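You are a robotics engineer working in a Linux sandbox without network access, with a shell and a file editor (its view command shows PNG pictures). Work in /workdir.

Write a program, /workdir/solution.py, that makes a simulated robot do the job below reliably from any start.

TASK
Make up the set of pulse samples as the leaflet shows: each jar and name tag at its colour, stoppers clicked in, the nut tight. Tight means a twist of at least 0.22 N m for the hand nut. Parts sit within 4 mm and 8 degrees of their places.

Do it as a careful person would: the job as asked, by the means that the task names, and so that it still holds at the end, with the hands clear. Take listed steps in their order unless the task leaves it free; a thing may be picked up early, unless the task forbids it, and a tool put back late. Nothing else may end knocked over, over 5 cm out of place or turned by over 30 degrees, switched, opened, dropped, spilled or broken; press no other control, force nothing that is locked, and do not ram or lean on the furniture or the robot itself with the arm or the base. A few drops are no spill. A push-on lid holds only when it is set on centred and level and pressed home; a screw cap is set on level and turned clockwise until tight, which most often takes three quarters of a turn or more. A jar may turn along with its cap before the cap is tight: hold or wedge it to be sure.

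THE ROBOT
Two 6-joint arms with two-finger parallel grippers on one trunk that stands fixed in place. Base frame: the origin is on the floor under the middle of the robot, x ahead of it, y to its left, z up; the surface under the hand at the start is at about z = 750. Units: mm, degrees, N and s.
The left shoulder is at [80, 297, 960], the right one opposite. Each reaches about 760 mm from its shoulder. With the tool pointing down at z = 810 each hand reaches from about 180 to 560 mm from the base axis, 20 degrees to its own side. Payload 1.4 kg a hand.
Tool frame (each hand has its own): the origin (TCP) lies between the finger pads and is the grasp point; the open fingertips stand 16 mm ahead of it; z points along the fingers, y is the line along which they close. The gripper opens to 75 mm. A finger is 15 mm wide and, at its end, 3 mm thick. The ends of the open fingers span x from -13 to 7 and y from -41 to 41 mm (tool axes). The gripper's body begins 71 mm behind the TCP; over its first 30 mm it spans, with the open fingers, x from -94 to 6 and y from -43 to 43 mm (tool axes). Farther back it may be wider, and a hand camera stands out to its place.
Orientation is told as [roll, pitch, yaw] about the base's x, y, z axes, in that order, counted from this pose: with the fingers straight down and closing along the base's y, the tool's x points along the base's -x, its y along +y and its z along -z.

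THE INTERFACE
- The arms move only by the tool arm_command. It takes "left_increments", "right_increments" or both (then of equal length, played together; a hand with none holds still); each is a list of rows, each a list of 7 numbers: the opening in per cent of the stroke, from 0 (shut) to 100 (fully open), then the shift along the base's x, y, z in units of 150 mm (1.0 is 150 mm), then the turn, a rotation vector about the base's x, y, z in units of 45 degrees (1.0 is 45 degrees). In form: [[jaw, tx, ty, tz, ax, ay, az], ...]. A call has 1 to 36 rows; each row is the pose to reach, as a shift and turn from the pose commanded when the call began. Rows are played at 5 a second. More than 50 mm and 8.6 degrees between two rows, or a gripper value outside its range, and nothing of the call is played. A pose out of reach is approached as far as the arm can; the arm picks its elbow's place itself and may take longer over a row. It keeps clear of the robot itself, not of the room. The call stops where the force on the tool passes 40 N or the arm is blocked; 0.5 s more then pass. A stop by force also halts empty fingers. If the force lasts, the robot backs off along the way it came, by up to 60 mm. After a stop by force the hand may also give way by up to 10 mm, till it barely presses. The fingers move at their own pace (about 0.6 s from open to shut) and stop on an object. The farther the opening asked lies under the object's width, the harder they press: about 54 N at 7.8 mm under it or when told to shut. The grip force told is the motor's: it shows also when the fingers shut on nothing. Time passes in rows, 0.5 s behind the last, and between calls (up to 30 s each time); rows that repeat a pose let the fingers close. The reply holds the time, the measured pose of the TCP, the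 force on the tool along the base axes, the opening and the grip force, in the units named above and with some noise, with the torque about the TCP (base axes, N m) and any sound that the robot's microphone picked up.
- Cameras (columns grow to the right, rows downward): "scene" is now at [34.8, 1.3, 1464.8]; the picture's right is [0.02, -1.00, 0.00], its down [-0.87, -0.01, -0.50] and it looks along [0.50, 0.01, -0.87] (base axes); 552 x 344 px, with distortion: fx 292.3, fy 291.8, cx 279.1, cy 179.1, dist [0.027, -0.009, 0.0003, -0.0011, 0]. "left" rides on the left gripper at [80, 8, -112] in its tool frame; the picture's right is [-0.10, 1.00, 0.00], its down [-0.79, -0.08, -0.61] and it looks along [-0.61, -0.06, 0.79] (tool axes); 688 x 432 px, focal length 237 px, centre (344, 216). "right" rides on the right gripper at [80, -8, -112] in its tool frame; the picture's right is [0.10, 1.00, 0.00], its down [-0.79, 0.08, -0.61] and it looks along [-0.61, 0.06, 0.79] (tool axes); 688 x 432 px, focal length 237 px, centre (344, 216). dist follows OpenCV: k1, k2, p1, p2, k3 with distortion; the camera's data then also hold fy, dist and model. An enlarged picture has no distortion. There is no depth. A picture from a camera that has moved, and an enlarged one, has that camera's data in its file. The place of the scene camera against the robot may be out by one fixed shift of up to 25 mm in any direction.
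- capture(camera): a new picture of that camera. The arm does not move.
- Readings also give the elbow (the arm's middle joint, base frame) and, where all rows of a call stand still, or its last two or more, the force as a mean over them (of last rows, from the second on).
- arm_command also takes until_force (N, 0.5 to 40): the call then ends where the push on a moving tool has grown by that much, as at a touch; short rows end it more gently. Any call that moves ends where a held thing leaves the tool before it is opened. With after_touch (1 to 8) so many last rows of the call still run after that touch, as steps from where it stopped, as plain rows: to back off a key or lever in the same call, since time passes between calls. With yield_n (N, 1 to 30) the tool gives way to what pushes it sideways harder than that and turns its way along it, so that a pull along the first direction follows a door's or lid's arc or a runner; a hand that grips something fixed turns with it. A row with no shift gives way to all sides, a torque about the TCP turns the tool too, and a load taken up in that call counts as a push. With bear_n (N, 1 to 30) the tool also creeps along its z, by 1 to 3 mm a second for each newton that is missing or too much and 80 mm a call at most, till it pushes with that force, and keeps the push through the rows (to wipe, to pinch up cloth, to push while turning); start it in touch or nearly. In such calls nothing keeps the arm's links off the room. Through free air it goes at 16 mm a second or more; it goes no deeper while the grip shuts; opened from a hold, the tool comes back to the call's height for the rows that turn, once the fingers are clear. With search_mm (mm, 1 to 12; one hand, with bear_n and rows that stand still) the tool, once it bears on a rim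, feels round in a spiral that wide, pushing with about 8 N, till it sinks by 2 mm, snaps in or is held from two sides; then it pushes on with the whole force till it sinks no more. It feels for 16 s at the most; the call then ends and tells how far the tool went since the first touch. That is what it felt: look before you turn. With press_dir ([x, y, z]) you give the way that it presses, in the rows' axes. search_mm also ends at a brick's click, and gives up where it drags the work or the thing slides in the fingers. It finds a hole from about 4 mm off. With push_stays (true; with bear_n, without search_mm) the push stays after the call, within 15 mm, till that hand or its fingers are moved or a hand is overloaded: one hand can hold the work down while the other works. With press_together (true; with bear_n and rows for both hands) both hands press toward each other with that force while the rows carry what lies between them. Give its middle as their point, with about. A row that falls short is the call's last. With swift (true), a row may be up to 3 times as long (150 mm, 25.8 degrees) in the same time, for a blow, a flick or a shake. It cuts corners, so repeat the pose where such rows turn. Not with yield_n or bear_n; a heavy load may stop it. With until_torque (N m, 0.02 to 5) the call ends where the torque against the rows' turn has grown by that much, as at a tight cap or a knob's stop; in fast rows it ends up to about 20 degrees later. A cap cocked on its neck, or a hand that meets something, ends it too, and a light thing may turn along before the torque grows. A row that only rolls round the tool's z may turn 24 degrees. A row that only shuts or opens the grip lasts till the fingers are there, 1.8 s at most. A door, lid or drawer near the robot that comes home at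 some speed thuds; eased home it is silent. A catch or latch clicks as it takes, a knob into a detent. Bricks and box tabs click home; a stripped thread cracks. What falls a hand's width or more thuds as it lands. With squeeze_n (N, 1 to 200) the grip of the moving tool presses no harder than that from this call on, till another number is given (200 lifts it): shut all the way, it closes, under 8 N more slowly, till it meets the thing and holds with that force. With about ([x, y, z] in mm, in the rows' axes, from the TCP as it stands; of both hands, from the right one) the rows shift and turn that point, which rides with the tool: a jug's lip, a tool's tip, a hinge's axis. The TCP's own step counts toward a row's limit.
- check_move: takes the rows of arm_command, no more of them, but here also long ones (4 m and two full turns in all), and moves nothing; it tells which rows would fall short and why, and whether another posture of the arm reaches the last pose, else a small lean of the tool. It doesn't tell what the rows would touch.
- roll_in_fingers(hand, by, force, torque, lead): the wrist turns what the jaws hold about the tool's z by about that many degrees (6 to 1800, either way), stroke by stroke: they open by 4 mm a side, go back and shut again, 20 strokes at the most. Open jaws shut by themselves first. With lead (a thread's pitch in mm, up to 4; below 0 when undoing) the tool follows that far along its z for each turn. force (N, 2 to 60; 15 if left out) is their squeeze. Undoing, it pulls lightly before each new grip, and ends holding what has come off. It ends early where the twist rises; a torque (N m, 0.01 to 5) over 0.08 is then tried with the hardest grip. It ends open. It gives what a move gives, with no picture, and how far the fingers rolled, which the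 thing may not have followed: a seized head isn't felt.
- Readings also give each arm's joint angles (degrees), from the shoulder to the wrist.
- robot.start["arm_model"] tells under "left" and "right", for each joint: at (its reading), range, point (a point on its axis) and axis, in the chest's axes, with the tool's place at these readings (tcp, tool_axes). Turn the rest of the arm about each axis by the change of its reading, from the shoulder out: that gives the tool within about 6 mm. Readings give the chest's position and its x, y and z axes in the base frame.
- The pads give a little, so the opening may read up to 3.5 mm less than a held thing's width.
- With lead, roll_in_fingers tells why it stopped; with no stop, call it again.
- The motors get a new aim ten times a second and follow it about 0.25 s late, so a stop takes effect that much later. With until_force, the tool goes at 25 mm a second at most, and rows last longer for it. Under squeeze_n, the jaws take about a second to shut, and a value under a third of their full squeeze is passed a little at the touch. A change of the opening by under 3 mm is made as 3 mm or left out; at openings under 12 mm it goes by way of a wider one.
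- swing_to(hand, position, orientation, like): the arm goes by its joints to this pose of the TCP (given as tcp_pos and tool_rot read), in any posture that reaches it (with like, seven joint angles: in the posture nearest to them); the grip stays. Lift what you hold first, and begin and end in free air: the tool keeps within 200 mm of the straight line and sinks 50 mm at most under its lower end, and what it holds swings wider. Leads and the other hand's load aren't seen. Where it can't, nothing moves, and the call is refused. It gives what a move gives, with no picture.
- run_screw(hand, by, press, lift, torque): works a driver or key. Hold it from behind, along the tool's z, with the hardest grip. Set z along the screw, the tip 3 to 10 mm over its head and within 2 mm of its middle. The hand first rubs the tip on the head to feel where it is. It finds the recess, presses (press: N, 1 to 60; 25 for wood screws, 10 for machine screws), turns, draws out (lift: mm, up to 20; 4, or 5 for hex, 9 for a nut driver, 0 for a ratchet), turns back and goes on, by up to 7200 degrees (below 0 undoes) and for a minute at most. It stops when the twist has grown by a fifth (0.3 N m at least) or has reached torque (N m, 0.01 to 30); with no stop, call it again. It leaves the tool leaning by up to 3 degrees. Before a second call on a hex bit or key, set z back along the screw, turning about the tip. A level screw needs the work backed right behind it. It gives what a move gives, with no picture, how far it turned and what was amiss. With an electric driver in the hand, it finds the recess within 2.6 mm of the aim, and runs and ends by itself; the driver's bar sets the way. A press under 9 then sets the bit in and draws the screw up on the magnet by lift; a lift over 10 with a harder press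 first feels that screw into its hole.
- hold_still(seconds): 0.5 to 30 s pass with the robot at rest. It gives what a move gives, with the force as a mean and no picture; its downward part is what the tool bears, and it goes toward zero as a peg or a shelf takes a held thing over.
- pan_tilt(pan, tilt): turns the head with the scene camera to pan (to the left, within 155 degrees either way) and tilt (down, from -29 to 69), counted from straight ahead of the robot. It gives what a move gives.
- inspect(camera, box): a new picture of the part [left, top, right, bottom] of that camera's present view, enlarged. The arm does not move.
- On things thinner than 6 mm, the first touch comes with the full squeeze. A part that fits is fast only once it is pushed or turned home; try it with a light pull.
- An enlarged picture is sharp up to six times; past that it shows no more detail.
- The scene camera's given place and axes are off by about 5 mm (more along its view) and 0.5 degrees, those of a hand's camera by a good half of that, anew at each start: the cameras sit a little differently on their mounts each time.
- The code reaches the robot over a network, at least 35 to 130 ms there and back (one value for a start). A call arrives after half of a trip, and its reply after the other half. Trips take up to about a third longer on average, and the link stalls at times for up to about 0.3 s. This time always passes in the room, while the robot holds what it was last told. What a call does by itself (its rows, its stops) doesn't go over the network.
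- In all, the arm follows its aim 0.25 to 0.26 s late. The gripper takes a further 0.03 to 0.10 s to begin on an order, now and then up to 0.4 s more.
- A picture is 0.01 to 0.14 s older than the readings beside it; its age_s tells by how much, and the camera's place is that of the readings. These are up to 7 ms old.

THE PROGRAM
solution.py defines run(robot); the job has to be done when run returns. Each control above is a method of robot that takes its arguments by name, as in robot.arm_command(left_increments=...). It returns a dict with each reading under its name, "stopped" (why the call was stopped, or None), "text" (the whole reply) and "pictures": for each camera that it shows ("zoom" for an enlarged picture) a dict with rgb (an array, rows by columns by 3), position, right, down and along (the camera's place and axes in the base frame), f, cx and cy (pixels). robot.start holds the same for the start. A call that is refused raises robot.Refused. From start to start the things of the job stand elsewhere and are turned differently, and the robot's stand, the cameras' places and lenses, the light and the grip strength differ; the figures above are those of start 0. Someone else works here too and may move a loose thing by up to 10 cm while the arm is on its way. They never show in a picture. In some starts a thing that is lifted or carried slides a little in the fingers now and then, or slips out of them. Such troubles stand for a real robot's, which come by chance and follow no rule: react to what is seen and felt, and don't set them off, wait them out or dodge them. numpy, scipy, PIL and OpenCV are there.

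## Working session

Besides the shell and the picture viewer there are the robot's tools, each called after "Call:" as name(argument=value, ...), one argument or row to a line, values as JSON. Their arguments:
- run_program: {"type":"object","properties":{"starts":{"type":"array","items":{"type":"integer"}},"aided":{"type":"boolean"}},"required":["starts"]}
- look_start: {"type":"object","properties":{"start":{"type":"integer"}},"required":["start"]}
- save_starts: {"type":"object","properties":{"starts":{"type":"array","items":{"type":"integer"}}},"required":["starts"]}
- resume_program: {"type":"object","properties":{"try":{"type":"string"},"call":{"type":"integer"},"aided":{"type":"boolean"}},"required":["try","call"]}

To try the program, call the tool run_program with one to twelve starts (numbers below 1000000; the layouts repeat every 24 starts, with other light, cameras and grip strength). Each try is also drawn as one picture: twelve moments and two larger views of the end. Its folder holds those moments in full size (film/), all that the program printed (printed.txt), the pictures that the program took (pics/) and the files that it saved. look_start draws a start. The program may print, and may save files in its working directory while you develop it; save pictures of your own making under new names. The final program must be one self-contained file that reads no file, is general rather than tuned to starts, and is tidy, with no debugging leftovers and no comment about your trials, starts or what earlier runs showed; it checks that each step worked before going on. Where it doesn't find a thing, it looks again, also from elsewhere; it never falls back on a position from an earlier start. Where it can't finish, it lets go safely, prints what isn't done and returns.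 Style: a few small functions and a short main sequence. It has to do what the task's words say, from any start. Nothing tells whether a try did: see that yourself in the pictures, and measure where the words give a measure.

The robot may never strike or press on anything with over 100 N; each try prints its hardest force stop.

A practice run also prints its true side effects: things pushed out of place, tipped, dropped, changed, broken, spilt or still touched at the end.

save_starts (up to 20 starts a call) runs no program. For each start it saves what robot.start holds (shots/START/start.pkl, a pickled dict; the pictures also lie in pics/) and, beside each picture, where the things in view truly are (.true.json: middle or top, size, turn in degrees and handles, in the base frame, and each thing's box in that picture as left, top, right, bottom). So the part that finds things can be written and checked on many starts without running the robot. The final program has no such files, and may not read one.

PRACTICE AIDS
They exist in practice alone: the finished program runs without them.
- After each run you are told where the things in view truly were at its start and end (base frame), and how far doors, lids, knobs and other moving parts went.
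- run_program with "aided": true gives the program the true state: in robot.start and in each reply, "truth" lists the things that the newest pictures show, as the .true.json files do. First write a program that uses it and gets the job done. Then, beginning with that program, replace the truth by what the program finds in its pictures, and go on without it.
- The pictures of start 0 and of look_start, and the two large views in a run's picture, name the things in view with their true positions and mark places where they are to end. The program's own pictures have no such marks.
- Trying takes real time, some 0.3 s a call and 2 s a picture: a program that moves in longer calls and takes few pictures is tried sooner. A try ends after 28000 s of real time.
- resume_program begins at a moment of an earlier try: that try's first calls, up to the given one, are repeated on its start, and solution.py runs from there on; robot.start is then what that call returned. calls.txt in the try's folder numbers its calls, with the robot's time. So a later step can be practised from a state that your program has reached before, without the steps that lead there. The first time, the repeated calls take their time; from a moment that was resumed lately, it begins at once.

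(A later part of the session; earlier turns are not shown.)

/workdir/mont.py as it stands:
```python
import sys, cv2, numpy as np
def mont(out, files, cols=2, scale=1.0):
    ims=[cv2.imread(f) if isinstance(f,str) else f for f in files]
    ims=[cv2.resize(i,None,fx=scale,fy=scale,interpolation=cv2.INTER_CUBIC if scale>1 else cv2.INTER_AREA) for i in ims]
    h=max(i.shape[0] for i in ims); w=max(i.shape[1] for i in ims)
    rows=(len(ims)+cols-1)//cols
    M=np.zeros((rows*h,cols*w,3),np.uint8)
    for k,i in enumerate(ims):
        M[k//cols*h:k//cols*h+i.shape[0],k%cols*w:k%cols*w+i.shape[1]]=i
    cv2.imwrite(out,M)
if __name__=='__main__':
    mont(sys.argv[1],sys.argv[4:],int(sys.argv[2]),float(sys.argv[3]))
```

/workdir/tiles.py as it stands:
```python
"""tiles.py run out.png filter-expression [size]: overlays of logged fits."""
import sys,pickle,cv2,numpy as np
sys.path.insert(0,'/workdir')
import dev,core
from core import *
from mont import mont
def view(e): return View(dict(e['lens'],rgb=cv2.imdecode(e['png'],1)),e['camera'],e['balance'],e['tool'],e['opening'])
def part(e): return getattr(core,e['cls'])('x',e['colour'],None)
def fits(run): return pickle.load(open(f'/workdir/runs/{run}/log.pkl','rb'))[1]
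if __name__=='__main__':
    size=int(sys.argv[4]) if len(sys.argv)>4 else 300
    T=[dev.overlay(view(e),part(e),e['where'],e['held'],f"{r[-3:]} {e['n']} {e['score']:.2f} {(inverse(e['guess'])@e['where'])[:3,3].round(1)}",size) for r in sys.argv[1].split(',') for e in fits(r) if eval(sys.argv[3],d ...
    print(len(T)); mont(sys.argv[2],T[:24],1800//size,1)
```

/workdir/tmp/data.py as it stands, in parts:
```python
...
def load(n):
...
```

Call:
run_program(
  starts=[102,108,113,118,121,123,115,103],
)

```text
start 102: the program ran to its end; ended at 1406 s after 578 calls; force stops 0; side effects: none; picture: runs/028_start102/film.png
truly, at the start (base frame, mm): black sample jar middle [533.0, 375.0, 781.0], turned -5.0 degrees; black name tag middle [547.0, 91.0, 772.0], turned -93.0 degrees; red sample jar middle [301.0, 219.0, 781.0], turned -96.0 degrees; red name tag middle [556.0, -177.0, 772.0], turned -91.0 degrees; green sample jar middle [463.0, 323.0, 781.0], turned -76.0 degrees; green name tag middle [551.0, 157.0, 772.0], turned -93.0 degrees; yellow sample jar middle [648.0, 483.0, 781.0], turned 111.0 degrees; yellow name tag middle [555.0, 223.0, 772.0], turned -93.0 degrees; white sample jar middle [385.0, 318.0, 781.0], turned -30.0 degrees; white name tag middle [559.0, -45.0, 772.0], turned -91.0 degrees; orange sample jar middle [391.0, 494.0, 781.0], turned 162.0 degrees; orange name tag middle [557.0, -111.0, 772.0], turned -91.0 degrees; keeper bar middle [645.0, -9.0, 769.0], turned -93.0 degrees; small stopper middle [312.0, -299.0, 765.0], turned -76.0 degrees; small stopper middle [445.0, -523.0, 765.0], turned -112.0 degrees; small stopper middle [554.0, -282.0, 765.0], turned -125.0 degrees
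truly, at the end (base frame, mm): black sample jar middle [459.0, 211.0, 789.0], turned -72.0 degrees; black name tag middle [413.0, 212.0, 776.0], turned -90.0 degrees; red sample jar middle [460.0, 145.0, 789.0], turned -67.0 degrees; red name tag middle [413.0, 146.0, 776.0], turned -89.0 degrees; green sample jar middle [459.0, 79.0, 789.0], turned -155.0 degrees; green name tag middle [413.0, 80.0, 776.0], turned -90.0 degrees; yellow sample jar middle [458.0, -21.0, 789.0], turned 13.0 degrees; yellow name tag middle [413.0, -20.0, 776.0], turned -90.0 degrees; white sample jar middle [458.0, -86.0, 789.0], turned -78.0 degrees; white name tag middle [413.0, -86.0, 776.0], turned -90.0 degrees; orange sample jar middle [458.0, -153.0, 789.0], turned 46.0 degrees; orange name tag middle [413.0, -152.0, 776.0], turned -90.0 degrees; keeper bar middle [459.0, 31.0, 829.0], turned -90.0 degrees; small stopper middle [458.0, -153.0, 826.0], turned -101.0 degrees; small stopper middle [458.0, -86.0, 826.0], turned -52.0 degrees; small stopper middle [458.0, -21.0, 826.0], turned -91.0 degrees
real 1807s calls 578

start 108: the program ran to its end; ended at 478 s after 276 calls; force stops 0; side effects: none; picture: runs/028_start108/film.png
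truly, at the start (base frame, mm): black sample jar middle [575.0, 236.0, 781.0], turned 173.0 degrees; black name tag middle [550.0, -16.0, 772.0], turned -88.0 degrees; red sample jar middle [411.0, 202.0, 781.0], turned 174.0 degrees; red name tag middle [549.0, -243.0, 772.0], turned -92.0 degrees; green sample jar middle [485.0, 250.0, 781.0], turned 167.0 degrees; green name tag middle [548.0, 50.0, 772.0], turned -88.0 degrees; yellow sample jar middle [443.0, 326.0, 781.0], turned -84.0 degrees; yellow name tag middle [546.0, 116.0, 772.0], turned -88.0 degrees; white sample jar middle [311.0, 187.0, 781.0], turned 116.0 degrees; white name tag middle [555.0, -111.0, 772.0], turned -92.0 degrees; orange sample jar middle [267.0, 376.0, 781.0], turned 31.0 degrees; orange name tag middle [552.0, -177.0, 772.0], turned -92.0 degrees; keeper bar middle [620.0, -74.0, 769.0], turned -89.0 degrees; small stopper middle [211.0, -382.0, 765.0], turned 69.0 degrees; small stopper middle [302.0, -479.0, 765.0], turned -46.0 degrees; small stopper middle [342.0, -354.0, 765.0], turned -29.0 degrees
truly, at the end (base frame, mm): black sample jar middle [461.0, 112.0, 789.0], turned 125.0 degrees; black name tag middle [550.0, -16.0, 772.0], turned -88.0 degrees; red sample jar middle [460.0, 44.0, 789.0], turned 155.0 degrees; red name tag middle [549.0, -243.0, 772.0], turned -92.0 degrees; green sample jar middle [461.0, -21.0, 789.0], turned 105.0 degrees; green name tag middle [548.0, 50.0, 772.0], turned -88.0 degrees; yellow sample jar middle [461.0, -121.0, 789.0], turned -150.0 degrees; yellow name tag middle [546.0, 116.0, 772.0], turned -88.0 degrees; white sample jar middle [459.0, -187.0, 789.0], turned 54.0 degrees; white name tag middle [555.0, -111.0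, 772.0], turned -92.0 degrees; orange sample jar middle [459.0, -253.0, 789.0], turned -120.0 degrees; orange name tag middle [552.0, -177.0, 772.0], turned -92.0 degrees; keeper bar middle [620.0, -74.0, 769.0], turned -89.0 degrees; small stopper middle [211.0, -382.0, 765.0], turned 69.0 degrees; small stopper middle [302.0, -479.0, 765.0], turned -46.0 degrees; small stopper middle [342.0, -354.0, 765.0], turned -29.0 degrees
Setback: the stopper of the orange jar is not where it was
Setback: the stopper of the orange jar is not where it was
Setback: the stopper of the orange jar is not where it was
Setback: the stopper of the orange jar is not where it was
Setback: the stopper of the orange jar is not where it was
Setback: the stopper of the orange jar is not where it was
Not done: stopper of the black jar, stopper of the red jar, stopper of the green jar, stopper of the yellow jar, stopper of the white jar, stopper of the orange jar, black name tag, red name tag, green name tag, yellow name tag, white name tag, orange name tag, keeper bar, hand nut, tightening the nut
real 639s calls 276

start 113: the program ran to its end; ended at 1365 s after 562 calls; force stops 0; side effects: none; picture: runs/028_start113/film.png
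truly, at the start (base frame, mm): black sample jar middle [540.0, 369.0, 781.0], turned -179.0 degrees; black name tag middle [554.0, 36.0, 772.0], turned -84.0 degrees; red sample jar middle [274.0, 146.0, 781.0], turned 158.0 degrees; red name tag middle [539.0, -239.0, 772.0], turned -90.0 degrees; green sample jar middle [536.0, 265.0, 781.0], turned -69.0 degrees; green name tag middle [546.0, 102.0, 772.0], turned -84.0 degrees; yellow sample jar middle [380.0, 498.0, 781.0], turned 140.0 degrees; yellow name tag middle [539.0, 167.0, 772.0], turned -84.0 degrees; white sample jar middle [362.0, 291.0, 781.0], turned -168.0 degrees; white name tag middle [538.0, -107.0, 772.0], turned -90.0 degrees; orange sample jar middle [389.0, 418.0, 781.0], turned -76.0 degrees; orange name tag middle [539.0, -173.0, 772.0], turned -90.0 degrees; keeper bar middle [652.0, 6.0, 769.0], turned -94.0 degrees; small stopper middle [377.0, -309.0, 765.0], turned -37.0 degrees; small stopper middle [321.0, -432.0, 765.0], turned 179.0 degrees; small stopper middle [447.0, -350.0, 765.0], turned 85.0 degrees
truly, at the end (base frame, mm): black sample jar middle [460.0, 162.0, 789.0], turned 168.0 degrees; black name tag middle [414.0, 162.0, 776.0], turned -90.0 degrees; red sample jar middle [459.0, 95.0, 789.0], turned -163.0 degrees; red name tag middle [414.0, 96.0, 776.0], turned -90.0 degrees; green sample jar middle [460.0, 30.0, 789.0], turned -142.0 degrees; green name tag middle [414.0, 30.0, 776.0], turned -90.0 degrees; yellow sample jar middle [460.0, -71.0, 789.0], turned 51.0 degrees; yellow name tag middle [414.0, -70.0, 776.0], turned -90.0 degrees; white sample jar middle [460.0, -137.0, 789.0], turned 143.0 degrees; white name tag middle [413.0, -136.0,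 776.0], turned -91.0 degrees; orange sample jar middle [458.0, -203.0, 789.0], turned 176.0 degrees; orange name tag middle [413.0, -202.0, 776.0], turned -89.0 degrees; keeper bar middle [459.0, -20.0, 829.0], turned -90.0 degrees; small stopper middle [460.0, -137.0, 826.0], turned -12.0 degrees; small stopper middle [458.0, -203.0, 826.0], turned -139.0 degrees; small stopper middle [460.0, -71.0, 826.0], turned 123.0 degrees
real 1719s calls 562

start 118: the program ran to its end; ended at 2008 s after 1027 calls; force stops 2, the hardest at 40 N; side effects: none; picture: runs/028_start118/film.png
truly, at the start (base frame, mm): black sample jar middle [599.0, 353.0, 781.0], turned 162.0 degrees; black name tag middle [554.0, 136.0, 772.0], turned -86.0 degrees; red sample jar middle [359.0, 389.0, 781.0], turned -162.0 degrees; red name tag middle [543.0, -127.0, 772.0], turned -85.0 degrees; green sample jar middle [471.0, 348.0, 781.0], turned 172.0 degrees; green name tag middle [550.0, 202.0, 772.0], turned -86.0 degrees; yellow sample jar middle [513.0, 527.0, 781.0], turned -162.0 degrees; yellow name tag middle [546.0, 268.0, 772.0], turned -86.0 degrees; white sample jar middle [451.0, 431.0, 781.0], turned -115.0 degrees; white name tag middle [532.0, 5.0, 772.0], turned -85.0 degrees; orange sample jar middle [343.0, 506.0, 781.0], turned -154.0 degrees; orange name tag middle [538.0, -61.0, 772.0], turned -85.0 degrees; keeper bar middle [646.0, 96.0, 769.0], turned -86.0 degrees; small stopper middle [325.0, -262.0, 765.0], turned 41.0 degrees; small stopper middle [404.0, -279.0, 765.0], turned 168.0 degrees; small stopper middle [412.0, -203.0, 765.0], turned -120.0 degrees
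truly, at the end (base frame, mm): black sample jar middle [462.0, 260.0, 789.0], turned 152.0 degrees; black name tag middle [415.0, 260.0, 776.0], turned -91.0 degrees; red sample jar middle [460.0, 193.0, 789.0], turned 165.0 degrees; red name tag middle [415.0, 194.0, 776.0], turned -91.0 degrees; green sample jar middle [461.0, 128.0, 789.0], turned 81.0 degrees; green name tag middle [414.0, 129.0, 776.0], turned -90.0 degrees; yellow sample jar middle [459.0, 29.0, 789.0], turned 105.0 degrees; yellow name tag middle [414.0, 29.0, 776.0], turned -90.0 degrees; white sample jar middle [459.0, -38.0, 789.0], turned 156.0 degrees; white name tag middle [414.0, -38.0, 776.0], turned -90.0 degrees; orange sample jar middle [460.0, -103.0, 789.0], turned 121.0 degrees; orange name tag middle [413.0, -104.0, 776.0], turned -90.0 degrees; keeper bar middle [459.0, 79.0, 829.0], turned -91.0 degrees; small stopper middle [460.0, -103.0, 826.0], turned 28.0 degrees; small stopper middle [459.0, 29.0, 826.0], turned -155.0 degrees; small stopper middle [461.0, 128.0, 826.0], turned -89.0 degrees
Setback: a move of the left arm fell short: stopped in row 7 (left hand): the force on the tool passed its limit at 40 N (the readings are from after the stop); the commanded pose is now the measured one
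Setback: the hand nut is not where it was
Setback: a move of the left arm fell short: stopped in row 7 (left hand): the force on the tool passed its limit at 40 N (the readings are from after the stop); the commanded pose is now the measured one
Setback: the nut does not get tight
Setback: the nut does not get tight
Setback: the nut does not get tight
real 2692s calls 1027

start 121: the program ran to its end; ended at 1654 s after 684 calls; force stops 0; side effects: none; picture: runs/028_start121/film.png
truly, at the start (base frame, mm): black sample jar middle [431.0, 472.0, 781.0], turned -164.0 degrees; black name tag middle [539.0, 151.0, 772.0], turned -92.0 degrees; red sample jar middle [314.0, 271.0, 781.0], turned -141.0 degrees; red name tag middle [546.0, -95.0, 772.0], turned -89.0 degrees; green sample jar middle [464.0, 398.0, 781.0], turned -153.0 degrees; green name tag middle [541.0, 217.0, 772.0], turned -92.0 degrees; yellow name tag middle [544.0, 283.0, 772.0], turned -92.0 degrees; white sample jar middle [326.0, 441.0, 781.0], turned -118.0 degrees; white name tag middle [545.0, 37.0, 772.0], turned -89.0 degrees; orange sample jar middle [289.0, 528.0, 781.0], turned -27.0 degrees; orange name tag middle [545.0, -29.0, 772.0], turned -89.0 degrees; keeper bar middle [613.0, 15.0, 769.0], turned -89.0 degrees; small stopper middle [297.0, -299.0, 765.0], turned 50.0 degrees; small stopper middle [472.0, -304.0, 765.0], turned -13.0 degrees; small stopper middle [354.0, -197.0, 765.0], turned 165.0 degrees; small stopper middle [378.0, -319.0, 765.0], turned -150.0 degrees
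truly, at the end (base frame, mm): black sample jar middle [462.0, 262.0, 789.0], turned -152.0 degrees; black name tag middle [415.0, 262.0, 776.0], turned -90.0 degrees; red sample jar middle [460.0, 195.0, 789.0], turned -148.0 degrees; red name tag middle [414.0, 196.0, 776.0], turned -90.0 degrees; green sample jar middle [462.0, 130.0, 789.0], turned 125.0 degrees; green name tag middle [415.0, 130.0, 776.0], turned -90.0 degrees; yellow sample jar middle [461.0, 29.0, 789.0], turned 50.0 degrees; yellow name tag middle [414.0, 30.0, 776.0], turned -90.0 degrees; white sample jar middle [460.0, -37.0, 789.0], turned 175.0 degrees; white name tag middle [414.0, -36.0, 776.0], turned -90.0 degrees; orange sample jar middle [461.0, -102.0, 789.0], turned -144.0 degrees; orange name tag middle [414.0, -102.0, 776.0], turned -90.0 degrees; keeper bar middle [461.0, 80.0, 829.0], turned -91.0 degrees; small stopper middle [460.0, -37.0, 826.0], turned 77.0 degrees; small stopper middle [462.0, 130.0, 826.0], turned 54.0 degrees; small stopper middle [461.0, -102.0, 826.0], turned 175.0 degrees
Setback: the stopper of the orange jar is not where it was
real 2162s calls 684

start 123: the program ran to its end; ended at 427 s after 364 calls; force stops 0; side effects: sample green on the floor; picture: runs/028_start123/film.png
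truly, at the start (base frame, mm): black name tag middle [556.0, 69.0, 772.0], turned -84.0 degrees; red sample jar middle [297.0, 254.0, 781.0], turned 33.0 degrees; red name tag middle [542.0, -185.0, 772.0], turned -91.0 degrees; green sample jar middle [480.0, 343.0, 781.0], turned -167.0 degrees; green name tag middle [550.0, 135.0, 772.0], turned -84.0 degrees; yellow sample jar middle [615.0, 443.0, 781.0], turned -89.0 degrees; yellow name tag middle [543.0, 200.0, 772.0], turned -84.0 degrees; white sample jar middle [391.0, 414.0, 781.0], turned -23.0 degrees; white name tag middle [545.0, -53.0, 772.0], turned -91.0 degrees; orange sample jar middle [302.0, 422.0, 781.0], turned 147.0 degrees; orange name tag middle [544.0, -119.0, 772.0], turned -91.0 degrees; keeper bar middle [654.0, 24.0, 769.0], turned -92.0 degrees; small stopper middle [401.0, -238.0, 765.0], turned 10.0 degrees; small stopper middle [403.0, -422.0, 765.0], turned -85.0 degrees; small stopper middle [485.0, -330.0, 765.0], turned 67.0 degrees; small stopper middle [530.0, -462.0, 765.0], turned 119.0 degrees
truly, at the end (base frame, mm): black sample jar middle [478.0, 264.0, 789.0], turned 159.0 degrees; black name tag middle [556.0, 69.0, 772.0], turned -84.0 degrees; red sample jar middle [480.0, 198.0, 789.0], turned 43.0 degrees; red name tag middle [542.0, -185.0, 772.0], turned -91.0 degrees; green name tag middle [550.0, 135.0, 772.0], turned -84.0 degrees; yellow sample jar middle [485.0, 31.0, 789.0], turned -170.0 degrees; yellow name tag middle [543.0, 200.0, 772.0], turned -84.0 degrees; white sample jar middle [486.0, -35.0, 789.0], turned -87.0 degrees; white name tag middle [545.0, -53.0, 772.0], turned -91.0 degrees; orange sample jar middle [318.0, 373.0, 773.0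], turned -177.0 degrees; orange name tag middle [544.0, -119.0, 772.0], turned -91.0 degrees; keeper bar middle [654.0, 24.0, 769.0], turned -92.0 degrees; small stopper middle [401.0, -238.0, 765.0], turned 10.0 degrees; small stopper middle [403.0, -422.0, 765.0], turned -85.0 degrees; small stopper middle [485.0, -330.0, 765.0], turned 67.0 degrees; small stopper middle [530.0, -462.0, 765.0], turned 119.0 degrees
Setback: a move of the left arm fell short: stopped in row 5 (left hand): the held thing left the tool; the commanded pose is now the measured one
Setback: a move of the left arm fell short: stopped in row 6 (left hand): the held thing left the tool; the commanded pose is now the measured one
Setback: not found or not in reach: green jar, orange jar
Setback: not found or not in reach: green jar, orange jar
Setback: not found or not in reach: green jar, orange jar
Setback: not found or not in reach: green jar, orange jar
Setback: not found or not in reach: green jar, orange jar
Setback: not found or not in reach: green jar, orange jar
Not done: green jar, orange jar, stopper of the black jar, stopper of the red jar, stopper of the green jar, stopper of the yellow jar, stopper of the white jar, stopper of the orange jar, black name tag, red name tag, green name tag, yellow name tag, white name tag, orange name tag, keeper bar, hand nut, tightening the nut
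real 616s calls 364

start 115: the program ran to its end; ended at 1412 s after 565 calls; force stops 0; side effects: none; picture: runs/028_start115/film.png
truly, at the start (base frame, mm): black sample jar middle [529.0, 431.0, 781.0], turned -168.0 degrees; black name tag middle [543.0, 84.0, 772.0], turned -92.0 degrees; red sample jar middle [312.0, 232.0, 781.0], turned 180.0 degrees; red name tag middle [549.0, -182.0, 772.0], turned -87.0 degrees; green sample jar middle [556.0, 336.0, 781.0], turned -163.0 degrees; green name tag middle [546.0, 150.0, 772.0], turned -92.0 degrees; yellow sample jar middle [516.0, 540.0, 781.0], turned -140.0 degrees; yellow name tag middle [548.0, 216.0, 772.0], turned -92.0 degrees; white sample jar middle [367.0, 308.0, 781.0], turned -101.0 degrees; white name tag middle [543.0, -50.0, 772.0], turned -87.0 degrees; orange sample jar middle [379.0, 394.0, 781.0], turned -180.0 degrees; orange name tag middle [546.0, -116.0, 772.0], turned -87.0 degrees; keeper bar middle [630.0, 34.0, 769.0], turned -85.0 degrees; small stopper middle [270.0, -176.0, 765.0], turned -9.0 degrees; small stopper middle [366.0, -301.0, 765.0], turned -21.0 degrees; small stopper middle [622.0, -254.0, 765.0], turned -27.0 degrees
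truly, at the end (base frame, mm): black sample jar middle [461.0, 212.0, 789.0], turned 119.0 degrees; black name tag middle [413.0, 211.0, 776.0], turned -90.0 degrees; red sample jar middle [459.0, 146.0, 789.0], turned -171.0 degrees; red name tag middle [414.0, 146.0, 776.0], turned -90.0 degrees; green sample jar middle [460.0, 79.0, 789.0], turned 118.0 degrees; green name tag middle [414.0, 80.0, 776.0], turned -90.0 degrees; yellow sample jar middle [460.0, -20.0, 789.0], turned 120.0 degrees; yellow name tag middle [413.0, -20.0, 776.0], turned -90.0 degrees; white sample jar middle [458.0, -87.0, 789.0], turned -150.0 degrees; white name tag middle [413.0, -87.0, 776.0], turned -90.0 degrees; orange sample jar middle [460.0, -153.0, 789.0], turned 115.0 degrees; orange name tag middle [413.0, -152.0, 776.0], turned -90.0 degrees; keeper bar middle [460.0, 30.0, 829.0], turned -90.0 degrees; small stopper middle [460.0, -153.0, 826.0], turned -64.0 degrees; small stopper middle [458.0, -87.0, 826.0], turned 9.0 degrees; small stopper middle [459.0, 146.0, 826.0], turned 16.0 degrees
real 1843s calls 565

start 103: the program ran to its end; ended at 1336 s after 570 calls; force stops 0; side effects: none; picture: runs/028_start103/film.png
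truly, at the start (base frame, mm): black sample jar middle [576.0, 281.0, 781.0], turned -179.0 degrees; black name tag middle [531.0, -34.0, 772.0], turned -89.0 degrees; red sample jar middle [326.0, 172.0, 781.0], turned -77.0 degrees; red name tag middle [532.0, -254.0, 772.0], turned -91.0 degrees; green sample jar middle [428.0, 198.0, 781.0], turned -179.0 degrees; green name tag middle [530.0, 32.0, 772.0], turned -89.0 degrees; yellow sample jar middle [552.0, 384.0, 781.0], turned -85.0 degrees; yellow name tag middle [530.0, 98.0, 772.0], turned -89.0 degrees; white sample jar middle [406.0, 274.0, 781.0], turned -111.0 degrees; white name tag middle [535.0, -122.0, 772.0], turned -91.0 degrees; orange sample jar middle [312.0, 305.0, 781.0], turned -8.0 degrees; orange name tag middle [533.0, -188.0, 772.0], turned -91.0 degrees; keeper bar middle [606.0, -8.0, 769.0], turned -91.0 degrees; small stopper middle [319.0, -288.0, 765.0], turned 161.0 degrees; small stopper middle [300.0, -470.0, 765.0], turned -43.0 degrees; small stopper middle [354.0, -399.0, 765.0], turned -143.0 degrees
truly, at the end (base frame, mm): black sample jar middle [461.0, 111.0, 789.0], turned 113.0 degrees; black name tag middle [415.0, 112.0, 776.0], turned -90.0 degrees; red sample jar middle [461.0, 45.0, 789.0], turned -84.0 degrees; red name tag middle [415.0, 46.0, 776.0], turned -90.0 degrees; green sample jar middle [460.0, -21.0, 789.0], turned 128.0 degrees; green name tag middle [415.0, -20.0, 776.0], turned -90.0 degrees; yellow sample jar middle [459.0, -120.0, 789.0], turned -173.0 degrees; yellow name tag middle [414.0, -120.0, 776.0], turned -90.0 degrees; white sample jar middle [461.0, -187.0, 789.0], turned -164.0 degrees; white name tag middle [414.0, -187.0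, 776.0], turned -91.0 degrees; orange sample jar middle [459.0, -253.0, 789.0], turned -105.0 degrees; orange name tag middle [415.0, -252.0, 776.0], turned -90.0 degrees; keeper bar middle [461.0, -71.0, 829.0], turned -90.0 degrees; small stopper middle [459.0, -253.0, 826.0], turned -151.0 degrees; small stopper middle [461.0, -187.0, 826.0], turned 39.0 degrees; small stopper middle [459.0, -120.0, 826.0], turned -99.0 degrees
real 1720s calls 570
```

```bash
cd /workdir; python summ.py runs/028_start123 runs/028_start108 runs/028_start118| cut -c1-700
```

```text
== runs/028_start123
red jar          L15  304, 232      s.95 s.93 G-0.1 h.87 T310 S r L1 s.88 =0,2,2 #80
orange jar       L30  312, 400      s.82 s.93 G0.2 !STOP the held thing left the  !!FAILED a move of the left arm fell short: stopped in row 5 (left hand) !!SETBACK a move of the left arm fell short: stopped in row 5 (left hand ?orange jar 0.2 [322.93 337.97 750.  ] ?orange jar 0.25 [322.43 336.79 750.01] ?orange jar 0.22 [324.   370.37 750.01]
white jar        L20  400, 390      s.95 s.91 G2.6 h.83 T202 S L2 r s.88(3) =2,1,2 #130 ?orange jar 0.25 [324.05 336.16 749.99] ?orange jar 0.24 [324.68 370.6  750.02]
green jar        L15  487, 317      s.94 s.90 G3.3 !STOP the held thing left the  !!FAILED a move of the left arm fell short: stopped in row 6 (left hand) !!SETBACK a move of the left arm fell short: stopped in row 6 (left hand ?green jar 0.22 [419.4  278.   749.99] ?orange jar 0.21 [322.85 337.83 750.  ] ?green jar 0.26 [395.09 287.33 750.  ] ?orange jar 0.25 [322.57 336.31 750.01] ?green jar 0.26 [444.56 294.3  749.99] ?orange jar 0.23 [322.27 370.95 750.02]
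black jar        L15  512, 392      s.96 s.93 G4.4 h.60 h.84 T184 S L0 s.90 =0,2,2 #198 ?green jar 0.26 [396.03 281.19 749.99] ?orange jar 0.24 [323.65 335.27 750.  ] ?green jar 0.25 [449.87 295.35 750.  ] ?orange jar 0.24 [326.85 375.9  750.  ]
yellow jar       L25  623, 416      s.97 s.99 G-4.6 h.64 h.78 T127 S r L0 s.82(4) =3,2,2 #233 ?green jar 0.21 [394.53 431.67 750.  ] ?orange jar 0.25 [324.35 334.83 750.  ] ?green jar 0.0 None ?orange jar 0.22 [323.57 370.65 750.01] !!SETBACK not found or not in reach: green jar, orange jar ?green jar 0.0 None ?orange jar 0.2 [322.84 338.31 750.  ] ?green jar 0.0 None ?orange jar 0.24 [321.97 336.48 750.  ] ?green jar 0.0 None ?orange jar 0.22 [322.21 369.12 750.  ] !!SETBACK not found or not in reach: green jar, orange jar ?green jar 0.0 None ?orange jar 0.2 [322.92 338.3  750.01] ?green jar 0.0 None ?orange jar 0.26 [320.2  336.56 750.  ] ?green jar 0.0 None ?orange jar 0.22 [321.87 369.78
== runs/028_start108
orange jar       L15  259, 373>rest s.93 s.86 G-1.6 h.88 L1 s.93 =1,-0,2
orange jar       R15  331, 104      s.93 s.86 G4.1 h.93 T220 S r L-1 s.90 =-1,-2,2 #97
white jar        R20  304, 185      s.90 s.85 G6.6 h.94 T235 S L-1 s.90(3) =-3,-1,2 #112
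red jar          L15  403, 200      s.93 s.91 G1.0 h.55 h.90 T328 S r L1 s.93 =0,1,2 #131
yellow jar       L25  435, 324      s.96 s.98 G2.2 h.83 T174 S r r L0 s.85 =2,1,2 #151
green jar        L15  477, 248      s.94 s.95 G3.3 h.84 T124 S r r r L-0 s.86(3) =2,1,2 #170
black jar        L15  566, 234      s.94 s.93 G5.3 h.89 T196 S r L-1 s.93(4) =2,3,2 #186
stop orange jar  R0   209,-386      s.37 !!FAILED the stopper of the orange jar is not where it was !!SETBACK the stopper of the orange jar is not where it was
stop orange jar  R0   209,-386      s.35 !!FAILED the stopper of the orange jar is not where it was !!SETBACK the stopper of the orange jar is not where it was
stop orange jar  R0   209,-386      s.43 !!FAILED the stopper of the orange jar is not where it was !!SETBACK the stopper of the orange jar is not where it was
stop orange jar  R0   209,-386      s.46 !!FAILED the stopper of the orange jar is not where it was !!SETBACK the stopper of the orange jar is not where it was
stop orange jar  R0   209,-386      s.47 !!FAILED the stopper of the orange jar is not where it was !!SETBACK the stopper of the orange jar is not where it was
stop orange jar  R0   209,-386      s.50 !!FAILED the stopper of the orange jar is not where it was !!SETBACK the stopper of the orange jar is not where it was
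== runs/028_start118
red jar          L15  340, 399      s.96 s.95 G0.4 h.89 T279 S L0 s.94 =-2,-1,2 #80
orange jar       L25  325, 516      s.96 s.95 G2.0 h.92 T128 S r L3 r s.94(5) =2,4,2 #101
green jar        L15  451, 358      s.91 s.93 G1.2 h.80 T127 S r L-1 s.89(3) =1,3,1 #119
white jar        L15  432, 441      s.92 s.93 G3.4 h.78 T154 S L1 s.82 =2,1,1 #133
yellow jar       L15  494, 536      s.96 s.97 G3.4 h.84 T141 S r L1 s.93 =0,2,2 #154
black jar        L15  579, 362      s.91 s.94 G-0.9 h.89 T175 S L-0 s.87 =0,2,1 #169
stop orange jar  R15  308,-252      s.79 s.84 G-0.4 h.72 T219 s.68 S L1 P14 P20 P26 #192
stop white jar   R15  380,-354      s.87(3) s.85 G-0.6 h.72 T241 s.71 S r L2 P14 P20 #208
stop yellow jar  R15  386,-269      s.85(3) s.81 G0.8 h.73 T260 s.70 S r L2 P14 P20 #226
stop green jar   R30  394,-193      s.85 s.79 G1.2 h.77 T197 s.79 S L2 P14 P20 #244
stop red jar     R15  515,-444>rest s.84 s.87 G-1.9 h.77 L0 s.79(4) =3,-2,1
stop red jar     L15  301,  -2      s.88 s.88 G0.0 h.70 T205 s.71 S L2 P14 P20 P26 #282
stop black jar   R52  695,-198>rest s.85 s.80(3) G-2.5 h.79 L-1 s.88(4) =3,2,0
stop black jar   L15  301,   2      s.89(3) s.88 G1.3 h.72 T164 s.69 S L2 P14 P20 #321
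black tag        L15  534, 147      s.85 s1.0 G-0.4 h.95 T143 S L0 s.96 =-1,-1,2 #337
red tag          R15  524,-116      s.98 s.99 G1.9 h1.0 T185 S L1 s.83 =0,-1,2
red tag          L15  396, -27      s.99 s.90 G-0.3 h.99 T166 S L0 s.94 =-2,-1,2 #373
green tag        L20  530, 212      s1.0 s.99 G-2.7 h.99 T184 S L0 s.99 =-2,1,2 #390
yellow tag       L20  526, 278      s1.0(3) s.97 G1.7 h.96 T171 S L0 s.98 =0,1,1 #407
white tag        R25  513,  16      s.96 s.72 G1.5 h.81 T174 S r L0 s.91 =-1,-0,2 #427
orange tag       R15  519, -50      s.99 s.96 G2.2 h.94 T105 S L1 s.90 =-0,-0,1 #444
keeper bar       L17  627, 107      s.95 s.94 G1.0 h.77 T163 S L-2 s.81 =0,-1,-2 #468
hand nut         L35  659, 389>rest s.87 !STOP the force on the tool pa !!FAILED a move of the left arm fell short: stopped in row 7 (left hand) !!SETBACK a move of the left arm fell short: stopped in row 7 (left hand
hand nut         L35  659, 389>rest s.05(8) !!FAILED the hand nut is not where it was !!SETBACK the hand nut is not where it was ?hand nut 0.82 [715.89 351.53 750.03]
hand nut         L48  716, 352>rest s.83 !STOP the force on the tool pa !!FAILED a move of the left arm fell short: stopped in row 7 (left hand) !!SETBACK a move of the left arm fell short: stopped in row 7 (left hand
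hand nut         L48  716, 352>rest s.85 s.84 G-1.7 h.71 L-1 s.79(4) =3,-3,-1
hand nut         L15  301,  -3      s.71 s.73 G0.2 h.85 T152 S L-0 s.70 =0,0,1 #557 s.75 s.70 G0.1 |-119:0.08 s.57 z7.6 |-118:0.09 s.70 z6.9 |-118:0.1 s.68 z6.2 |-118:0.14 s.72 z5.6 |-118:0.09 s.62 z4.9 |-118:0.11 s.66 z3.9 |-118:0.1 s.71 z3.3 |-118:0.12 s.46 z2.7 |-118:0.11 s.67 z1.9 |-118:0.08 s.65 z1.3 |-119:0.13 s.58 z0.7 |-119:0.06 s.77 z0.1 !STOP the torque grew by the a |27:-0.34 s.59 z-0.8 |55:0.47 s.51 z-0.6 !STOP the torque grew by the a |52:-0.51 s.62 z-0.7 |54:0.3 s.78 z-0.2 !STOP the torque grew by the a |57:-0.47 s.73 z-0.5 |54:0.32 s.66 z-0.4 !STOP the torque grew by the a |50:-0.51 s.82 z-0.0 |54:0.24 s.77 z0.1 !STOP the torque grew by the a |57:-0.51 s.74 z-0.0 |54:0.2 s.83 
```

View /workdir/runs/028_start123/film.png

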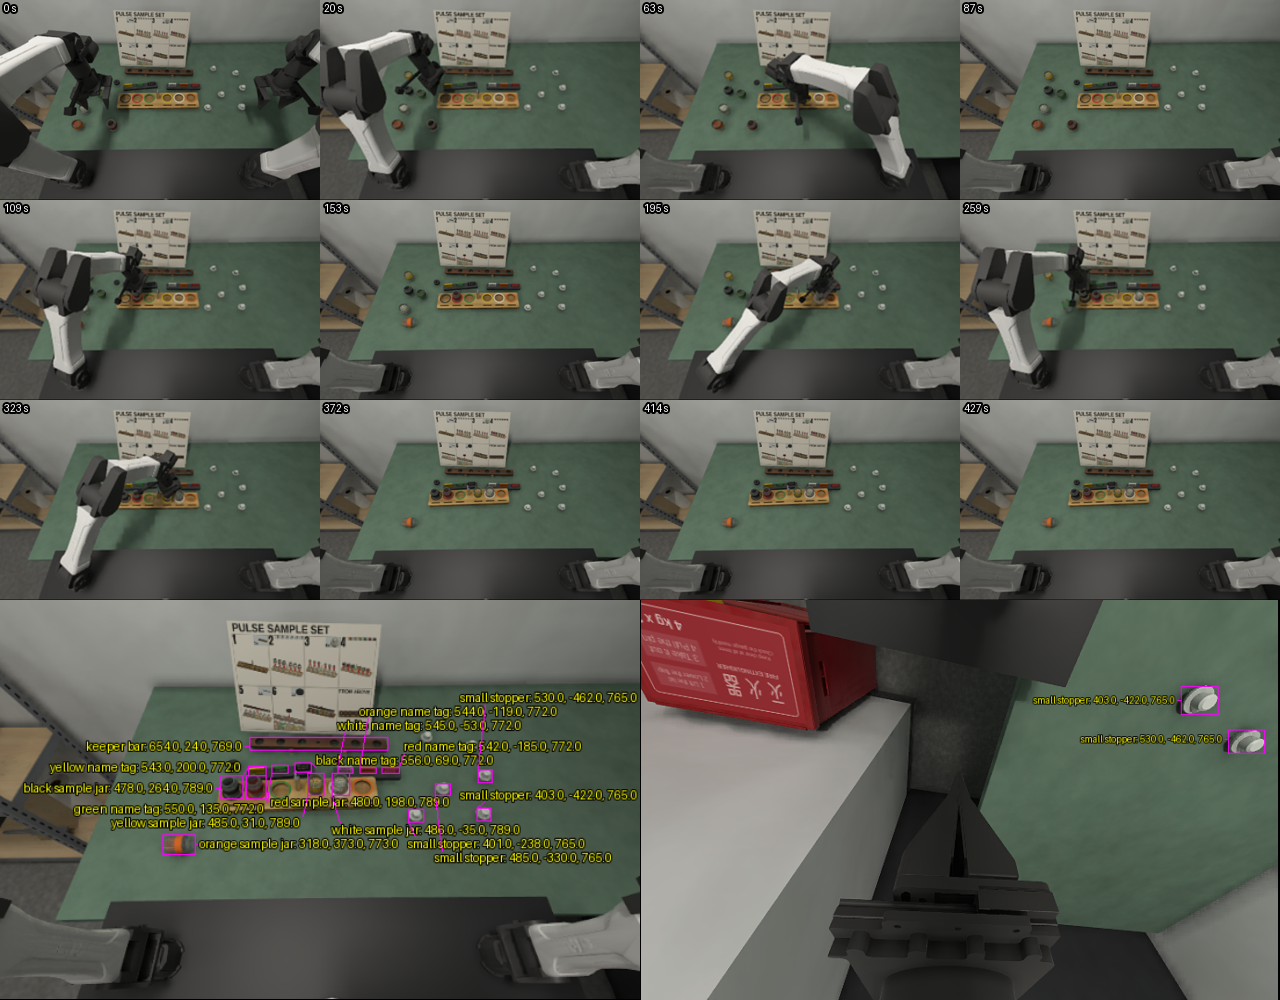

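```bash
cd /workdir && cat > tmp/calls.py <<'EOF'
import sys,pickle,numpy as np
np.set_printoptions(precision=1,suppress=True,linewidth=200)
LOG,F=pickle.load(open(f'/workdir/runs/{sys.argv[1]}/log.pkl','rb'))
a,b=map(int,sys.argv[2:4]); side=sys.argv[4] if len(sys.argv)>4 else 'left'
for n,name,k,r in LOG:
    if a<=n<=b:
        rows=k.get(side+'_increments')
        print(n,name,len(rows) if rows else '', {x:y for x,y in k.items() if 'incr' not in x and x not in('like',)}, 't',r.get('time'),r.get(side+'_tcp_pos'),r.get(side+'_tool_rot'),'F',r.get(side+'_force'),'w',r.get(side+'_width'),'g',r.get(side+'_grasp_force'),r.get('heard') or '',(r.get('stopped') or '')[:60])
        if rows and r.get('stopped'): print(np.array(rows)[:10]*[1,150,150,150,45,45,45])
EOF
python tmp/calls.py 028_start123 70 90; python tmp/calls.py 028_start123 141 150; grep -c . runs/028_start123/calls.txt; ls runs/028_start123 runs/028_start123/film
```

```text
70 arm_command 5 {} t 103.8 [297.0, 252.6, 822.6] [1.8, -17.9, -31.0] F [-0.9, -0.2, -5.0] w 43.7 g 57.1  
71 arm_command 21 {} t 108.5 [458.1, 140.8, 828.0] [0.7, -18.6, -23.9] F [0.7, 1.1, 2.2] w 43.7 g 56.9  
72 inspect  {'camera': 'left', 'box': [168, 49, 512, 265]} t None None None F None w None g None  
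73 arm_command 19 {} t 113.0 [459.1, 140.8, 829.5] [0.5, -18.9, -23.7] F [0.0, -0.5, -1.2] w 43.7 g 57.4  
74 arm_command 19 {} t 117.4 [458.0, 139.7, 829.0] [0.2, -18.8, -23.9] F [2.6, 0.0, -0.8] w 43.7 g 57.1  
75 arm_command 9 {} t 119.7 [454.7, 141.6, 815.9] [0.2, -17.1, -23.9] F [-4.7, 2.0, 1.7] w 43.7 g 57.5  
76 arm_command 25 {} t 125.2 [454.3, 142.0, 814.2] [0.3, -16.9, -23.9] F [-4.0, 1.3, 0.7] w 43.7 g 57.1  
77 arm_command 7 {} t 127.2 [456.4, 140.9, 807.2] [0.7, -17.2, -24.0] F [0.2, 1.1, 4.7] w 43.7 g 56.8  
78 arm_command 4 {} t 128.6 [457.2, 141.1, 808.0] [0.6, -17.4, -24.0] F [1.7, 1.0, 0.0] w 58.7 g 0.0  
79 arm_command 7 {} t 130.5 [457.4, 142.4, 845.7] [0.6, -17.2, -23.9] F [0.1, 0.4, -3.5] w 58.7 g 0.1  
80 inspect  {'camera': 'left', 'box': [214, 78, 460, 232]} t None None None F None w None g None  
81 arm_command 28 {} t 137.6 [294.8, 419.5, 843.8] [0.0, -31.3, 51.9] F [-0.2, -0.6, 2.7] w 58.7 g 0.1  
82 inspect  {'camera': 'left', 'box': [214, 60, 459, 214]} t None None None F None w None g None  
83 arm_command 14 {} t 141.1 [295.0, 420.1, 798.9] [0.1, -31.4, 51.8] F [0.1, -1.7, 2.4] w 58.7 g 0.1  
84 inspect  {'camera': 'left', 'box': [218, 117, 464, 271]} t None None None F None w None g None  
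85 arm_command 4 {} t 142.7 [295.8, 418.9, 799.3] [-0.1, -31.5, 51.7] F [0.6, 1.0, -0.2] w 43.8 g 56.9  
86 arm_command 6 {} t 144.4 [297.9, 419.5, 824.4] [-0.4, -31.9, 51.8] F [0.1, -0.2, -4.9] w 43.8 g 57.3  
87 arm_command 36 {} t 146.7 [301.5, 421.6, 908.2] [-1.4, -33.2, 52.5] F [0.4, -0.7, -1.3] w 0.0 g 43.4  stopped in row 5 (left hand): the held thing left the tool; 
[[  0.    1.6   0.1  15.4   0.2  -0.5   0. ]
 [  0.    0.4   0.2  33.5   0.2  -0.5  -0. ]
 [  0.   -0.9   0.2  54.9   0.1  -0.4  -0.1]
 [  0.   -2.2   0.3  76.2   0.1  -0.4  -0.2]
 [  0.   -3.   -0.1  94.1   0.1  -0.4  -0.2]
 [  0.   -3.5  -0.4 106.    0.   -0.4  -0.3]
 [  0.   -3.5  -0.4 106.    0.   -0.4  -0.3]
 [  0.   -3.5  -0.4 106.    0.   -0.4  -0.3]
 [  0.   -7.5 -18.8  94.8  -0.2   1.3  -2. ]
 [  0.   -3.1 -35.1  94.8  -0.3   1.2  -4.9]]
88 swing_to  {'hand': 'left', 'position': [301.49954072654754, 421.599324102265, 908.2000929421758], 'orientation': [-1.3703609307976723, -33.2401726957029, 52.5443279116422]} t 147.4 [301.6, 421.4, 908.2] [-1.4, -33.2, 52.5] F [-0.4, 1.2, 0.8] w 0.0 g 43.2  
89 arm_command 4 {} t 148.8 [301.7, 421.3, 908.4] [-1.4, -33.2, 52.5] F [0.7, -0.4, -1.0] w 58.9 g 0.1  
90 arm_command 8 {} t 150.9 [301.4, 422.0, 949.6] [-1.8, -33.8, 52.7] F [-0.1, -0.9, -3.3] w 58.9 g 0.1  
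141 capture  {'camera': 'right'} t None None None F None w None g None  
142 swing_to  {'hand': 'right', 'position': [442.13740864041483, -17.896749488004843, 991.8490381017364], 'orientation': [6.127627441615249, -14.793239149286103, 23.156877957085047]} t 206.9 [39.5, 527.2, 990.5] [1.0, -1.1, 84.9] F [-0.3, 4.2, 3.1] w 59.0 g 0.0  
143 capture  {'camera': 'right'} t None None None F None w None g None  
144 swing_to  {'hand': 'right', 'position': [66.2256865220869, -490.4391944520385, 991.2047810980409], 'orientation': [1.332374030155111, -0.6402943472118308, -86.64571534030239]} t 209.3 [39.6, 527.1, 990.3] [1.0, -1.1, 84.8] F [0.1, 4.9, 2.0] w 59.0 g 0.0  
145 swing_to  {'hand': 'left', 'position': [476.4525158946172, 342.1740049001276, 952.8588853745564], 'orientation': [0.49998681751189356, -17.31639606571625, 1.8879236718036336]} t 211.4 [468.8, 339.7, 954.3] [0.6, -16.6, 1.0] F [-7.5, -1.3, -1.7] w 59.0 g 0.1  
146 arm_command 12 {} t 214.3 [477.1, 341.2, 844.4] [0.5, -17.3, 2.0] F [0.0, -2.0, 2.2] w 59.0 g 0.1  
147 inspect  {'camera': 'left', 'box': [219, 68, 465, 223]} t None None None F None w None g None  
148 arm_command 3 {} t 215.7 [476.3, 344.6, 840.9] [0.8, -17.5, 2.2] F [-0.3, -1.8, 2.4] w 59.0 g 0.0  
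149 arm_command 10 {} t 218.2 [477.6, 344.1, 801.2] [0.6, -17.5, 2.0] F [1.2, -0.4, 3.0] w 59.0 g 0.1  
150 inspect  {'camera': 'left', 'box': [219, 111, 465, 266]} t None None None F None w None g None  
364
runs/028_start123:
calls.txt
ck
film
film.png
fits0.png
log.pkl
log.txt
pics
printed.txt
solution.py

runs/028_start123/film:
00_0s.png
01_20s.png
02_63s.png
03_87s.png
04_109s.png
05_153s.png
06_195s.png
07_259s.png
08_323s.png
09_372s.png
10_414s.png
11_427s.png
```

```bash
cd /workdir && python tiles.py 028_start108 tmp/t.png "e['cls']=='Stopper'" 300; python tmp/calls.py 028_start108 186 193 right; ls runs/028_start108/pics | sed -n 50,70p; python tmp/calls.py 028_start118 466 525 | grep -v "inspect\|scene" | cut -c1-220 | head -70
```

```text
186 inspect  {'camera': 'left', 'box': [216, 72, 462, 227]} t None None None F None w None g None  
187 arm_command  {} t 400.5 [51.5, -502.1, 993.7] [-3.1, -1.8, -86.5] F [-0.3, 0.1, -0.8] w 59.0 g 0.0  
188 swing_to  {'hand': 'left', 'position': [51.38494025483896, 509.1135768150196, 992.093134149879], 'orientation': [2.4968189725142165, -2.2213656483164312, 83.5880125200899]} t 402.6 [51.6, -502.1, 993.7] [-3.1, -1.8, -86.5] F [-0.7, 0.0, -0.2] w 59.0 g 0.1  
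189 swing_to  {'hand': 'right', 'position': [209.24390921845963, -387.41394068218995, 952.7054437928387], 'orientation': [-2.334625163179412, -0.3267888304091031, -1.3076296389177502]} t 404.2 [208.9, -387.7, 955.2] [-2.3, 0.5, -3.0] F [3.1, -2.3, 2.4] w 59.0 g 0.1  
190 arm_command 12 {} t 407.1 [205.6, -386.8, 808.6] [-2.1, 0.4, -1.6] F [0.3, -0.4, 3.1] w 36.0 g 0.1  
191 inspect  {'camera': 'right', 'box': [219, 100, 464, 254]} t None None None F None w None g None  
192 arm_command 4 {} t 408.7 [205.2, -387.3, 809.0] [-2.2, 0.4, -1.8] F [0.2, 0.0, -1.3] w 36.0 g 0.2  
193 arm_command 6 {} t 410.4 [205.7, -387.5, 831.1] [-2.3, 0.2, -1.9] F [-0.1, 0.3, -3.7] w 36.0 g 0.0  
049_right.png
051_right.json
051_right.png
054_right.json
054_right.png
056_right.json
056_right.png
059_right.json
059_right.png
061_right.json
061_right.png
065_scene.json
065_scene.png
066_zoom.json
066_zoom.png
067_scene.json
067_scene.png
068_zoom.json
068_zoom.png
069_zoom.json
069_zoom.png
466 arm_command 4 {} t 1116.7 [461.4, 225.6, 844.6] [17.0, -7.5, -94.5] F [-0.9, 1.0, -1.4] w 50.0 g 0.1  
467 arm_command 4 {} t 1118.2 [459.5, 225.0, 865.5] [17.9, -7.7, -94.4] F [0.7, 0.7, -3.1] w 50.0 g 0.0  
469 arm_command 36 {} t 1129.5 [670.7, 374.9, 800.9] [3.3, -36.4, 6.2] F [1.5, 0.8, 3.1] w 50.0 g 0.0  
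471 arm_command 3 {} t 1131.0 [673.3, 376.8, 798.0] [3.2, -36.6, 6.3] F [-13.2, -2.8, 0.8] w 50.0 g 0.0  
472 arm_command 7 {} t 1133.1 [674.4, 377.2, 777.5] [3.2, -36.9, 6.3] F [2.0, -0.8, 2.1] w 50.0 g 0.0  
473 arm_command 23 {} t 1138.3 [672.5, 377.7, 773.0] [3.7, -36.3, 5.9] F [6.0, 1.6, 0.0] w 50.0 g 0.0  
474 arm_command 22 {} t 1140.2 [672.7, 376.9, 771.7] [3.5, -36.2, 5.5] F [5.2, 1.3, -0.7] w 50.0 g 0.0  stopped in row 7 (left hand): the force on the tool passed i
[[ 65.3   2.    3.4  31.1   0.5  -1.5   1.8]
 [ 65.3   3.   -3.5  29.5  -1.3  -1.6   0.3]
 [ 65.3   0.8  -2.8   2.2  -0.8  -0.2  -0.5]
 [ 65.3  -2.7  -2.2 -25.   -0.3   1.1  -1.4]
 [ 65.3  -3.5   4.1 -23.4   1.5   1.3  -0. ]
 [ 65.3  -0.3   3.6   1.3   1.    0.    0.8]
 [ 65.3   1.8   2.9  26.    0.5  -1.2   1.5]
 [ 65.3   2.6  -2.7  24.4  -1.1  -1.3   0.3]
 [ 65.3   0.7  -2.1   2.3  -0.6  -0.2  -0.4]
 [ 65.3  -2.   -1.7 -19.9  -0.2   0.9  -1.1]]
475 swing_to  {'hand': 'left', 'position': [672.6998975743986, 376.89990139941904, 771.7001152422037], 'orientation': [3.548169087362378, -36.214662687052495, 5.550220805428776]} t 1141.1 [672.8, 376.0, 771.6] [3.5, -36.
476 arm_command 4 {} t 1142.5 [673.1, 375.8, 771.9] [3.5, -36.3, 5.5] F [6.7, 1.6, -0.9] w 50.0 g 0.0  
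477 arm_command 4 {} t 1144.0 [671.8, 375.4, 783.2] [3.5, -35.9, 5.4] F [0.0, 0.1, -4.1] w 50.0 g 0.1  
478 arm_command 6 {} t 1145.8 [661.0, 373.0, 933.3] [3.5, -37.9, 5.3] F [-9.5, -0.9, -0.6] w 50.0 g 0.1  
479 swing_to  {'hand': 'left', 'position': [67.54089428602387, 494.4832168523435, 992.4051320018278], 'orientation': [3.02763639395785, -0.8711514139156639, 83.10959715317412]} t 1147.5 [66.9, 500.2, 993.2] [4.0, -1.4, 8
489 swing_to  {'hand': 'left', 'position': [647.8522711369451, 373.1124457930424, 954.7459270101692], 'orientation': [3.1372607171614915, -36.42555085184178, 6.389792536718242]} t 1153.8 [641.3, 357.5, 953.4] [2.8, -34.8
490 arm_command 14 {} t 1157.3 [672.1, 376.3, 801.8] [3.2, -36.6, 6.3] F [-0.9, -0.9, 2.8] w 50.0 g 0.0  
492 arm_command 4 {} t 1159.0 [674.3, 375.8, 806.3] [3.1, -37.1, 6.1] F [-9.1, -1.0, 0.0] w 50.0 g 0.1  
493 arm_command 4 {} t 1160.5 [677.0, 376.0, 825.1] [3.1, -37.2, 6.1] F [1.5, 0.0, -2.7] w 50.0 g 0.0  
494 arm_command 5 {} t 1162.3 [668.6, 374.3, 938.0] [3.1, -39.6, 6.0] F [-10.0, -1.7, -1.5] w 50.0 g 0.1  
495 swing_to  {'hand': 'left', 'position': [67.4246726699352, 494.4924556265777, 992.4132413573142], 'orientation': [3.0883409595835603, -0.8729107307851871, 83.17446436628123]} t 1164.0 [66.8, 500.2, 992.4] [4.0, -1.3, 
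505 swing_to  {'hand': 'left', 'position': [703.1818988658156, 339.01017916779205, 955.4079543011578], 'orientation': [4.248924956253921, -48.97696557894817, -13.245627456714763]} t 1170.1 [695.8, 318.5, 952.8] [2.4, -47
506 arm_command 13 {} t 1173.3 [727.6, 339.9, 800.6] [4.2, -48.9, -13.3] F [2.1, -0.1, 3.1] w 50.0 g 0.1  
508 arm_command 8 {} t 1175.8 [729.3, 340.9, 779.1] [4.6, -49.2, -13.7] F [-12.5, -1.7, 2.6] w 50.0 g 0.1  
509 arm_command 22 {} t 1177.7 [729.4, 339.4, 770.8] [4.6, -49.1, -14.2] F [-0.6, 1.3, 1.1] w 50.0 g 0.0  stopped in row 7 (left hand): the force on the tool passed i
[[ 65.3  -0.5  -0.7  35.8   0.2  -0.2   2.2]
 [ 65.3  -0.5  -7.6  35.   -1.3  -0.3   0.3]
 [ 65.3  -2.5  -6.9   7.2  -0.5   0.6  -0.4]
 [ 65.3  -5.8  -6.3 -20.5   0.3   1.4  -1.1]
 [ 65.3  -5.7   0.1 -19.7   1.7   1.5   0.5]
 [ 65.3  -2.7  -0.5   5.5   1.    0.7   1.2]
 [ 65.3  -0.8  -1.2  30.6   0.2  -0.    1.8]
 [ 65.3  -0.8  -6.9  29.7  -1.   -0.1   0.3]
 [ 65.3  -2.5  -6.3   7.2  -0.4   0.6  -0.3]
 [ 65.3  -5.   -5.7 -15.3   0.3   1.2  -0.8]]
510 swing_to  {'hand': 'left', 'position': [729.3993880280993, 339.3996492603361, 770.8004308115214], 'orientation': [4.690091143701874, -49.07587526487793, -14.290642025613383]} t 1178.5 [729.4, 339.0, 771.0] [4.6, -49.
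511 arm_command 4 {} t 1179.9 [729.4, 339.5, 771.2] [4.6, -49.1, -14.2] F [-8.4, -1.1, 0.4] w 50.0 g 0.1  
512 arm_command 4 {} t 1181.4 [726.7, 339.1, 781.4] [4.2, -48.3, -14.0] F [1.1, 0.5, -3.1] w 50.0 g 0.0  
513 arm_command 7 {} t 1183.4 [718.9, 339.6, 940.7] [5.7, -50.9, -15.0] F [-3.0, -1.5, -2.0] w 50.0 g 0.0  
514 swing_to  {'hand': 'left', 'position': [67.61279727054503, 494.45698051395993, 992.5074863339831], 'orientation': [2.9727724631047163, -0.9068120045318792, 83.07071748823587]} t 1185.2 [69.2, 501.3, 992.9] [2.5, -1.8
524 swing_to  {'hand': 'left', 'position': [703.2305834680169, 339.01315064120354, 955.8357321223798], 'orientation': [4.2922374944069475, -49.027744659409926, -13.423941667194853]} t 1191.0 [694.6, 318.3, 953.2] [2.5, -
525 arm_command 13 {} t 1194.2 [726.2, 340.5, 796.8] [4.1, -48.8, -13.3] F [-2.3, -1.0, 2.0] w 50.0 g 0.0  Traceback (most recent call last):
  File "/workdir/tiles.py", line 12, in <module>
    T=[dev.overlay(view(e),part(e),e['where'],e['held'],f"{r[-3:]} {e['n']} {e['score']:.2f} {(inverse(e['guess'])@e['where'])[:3,3].round(1)}",size) for r in sys.argv[1].split(',') for e in fits(r) if eval(sys.argv[3],dict(e))]
                                                                                                                                                                                                          ~~~~^^^^^^^^^^^^^^^^^^^^^
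  File "<string>", line 1, in <module>
NameError: name 'e' is not defined
```

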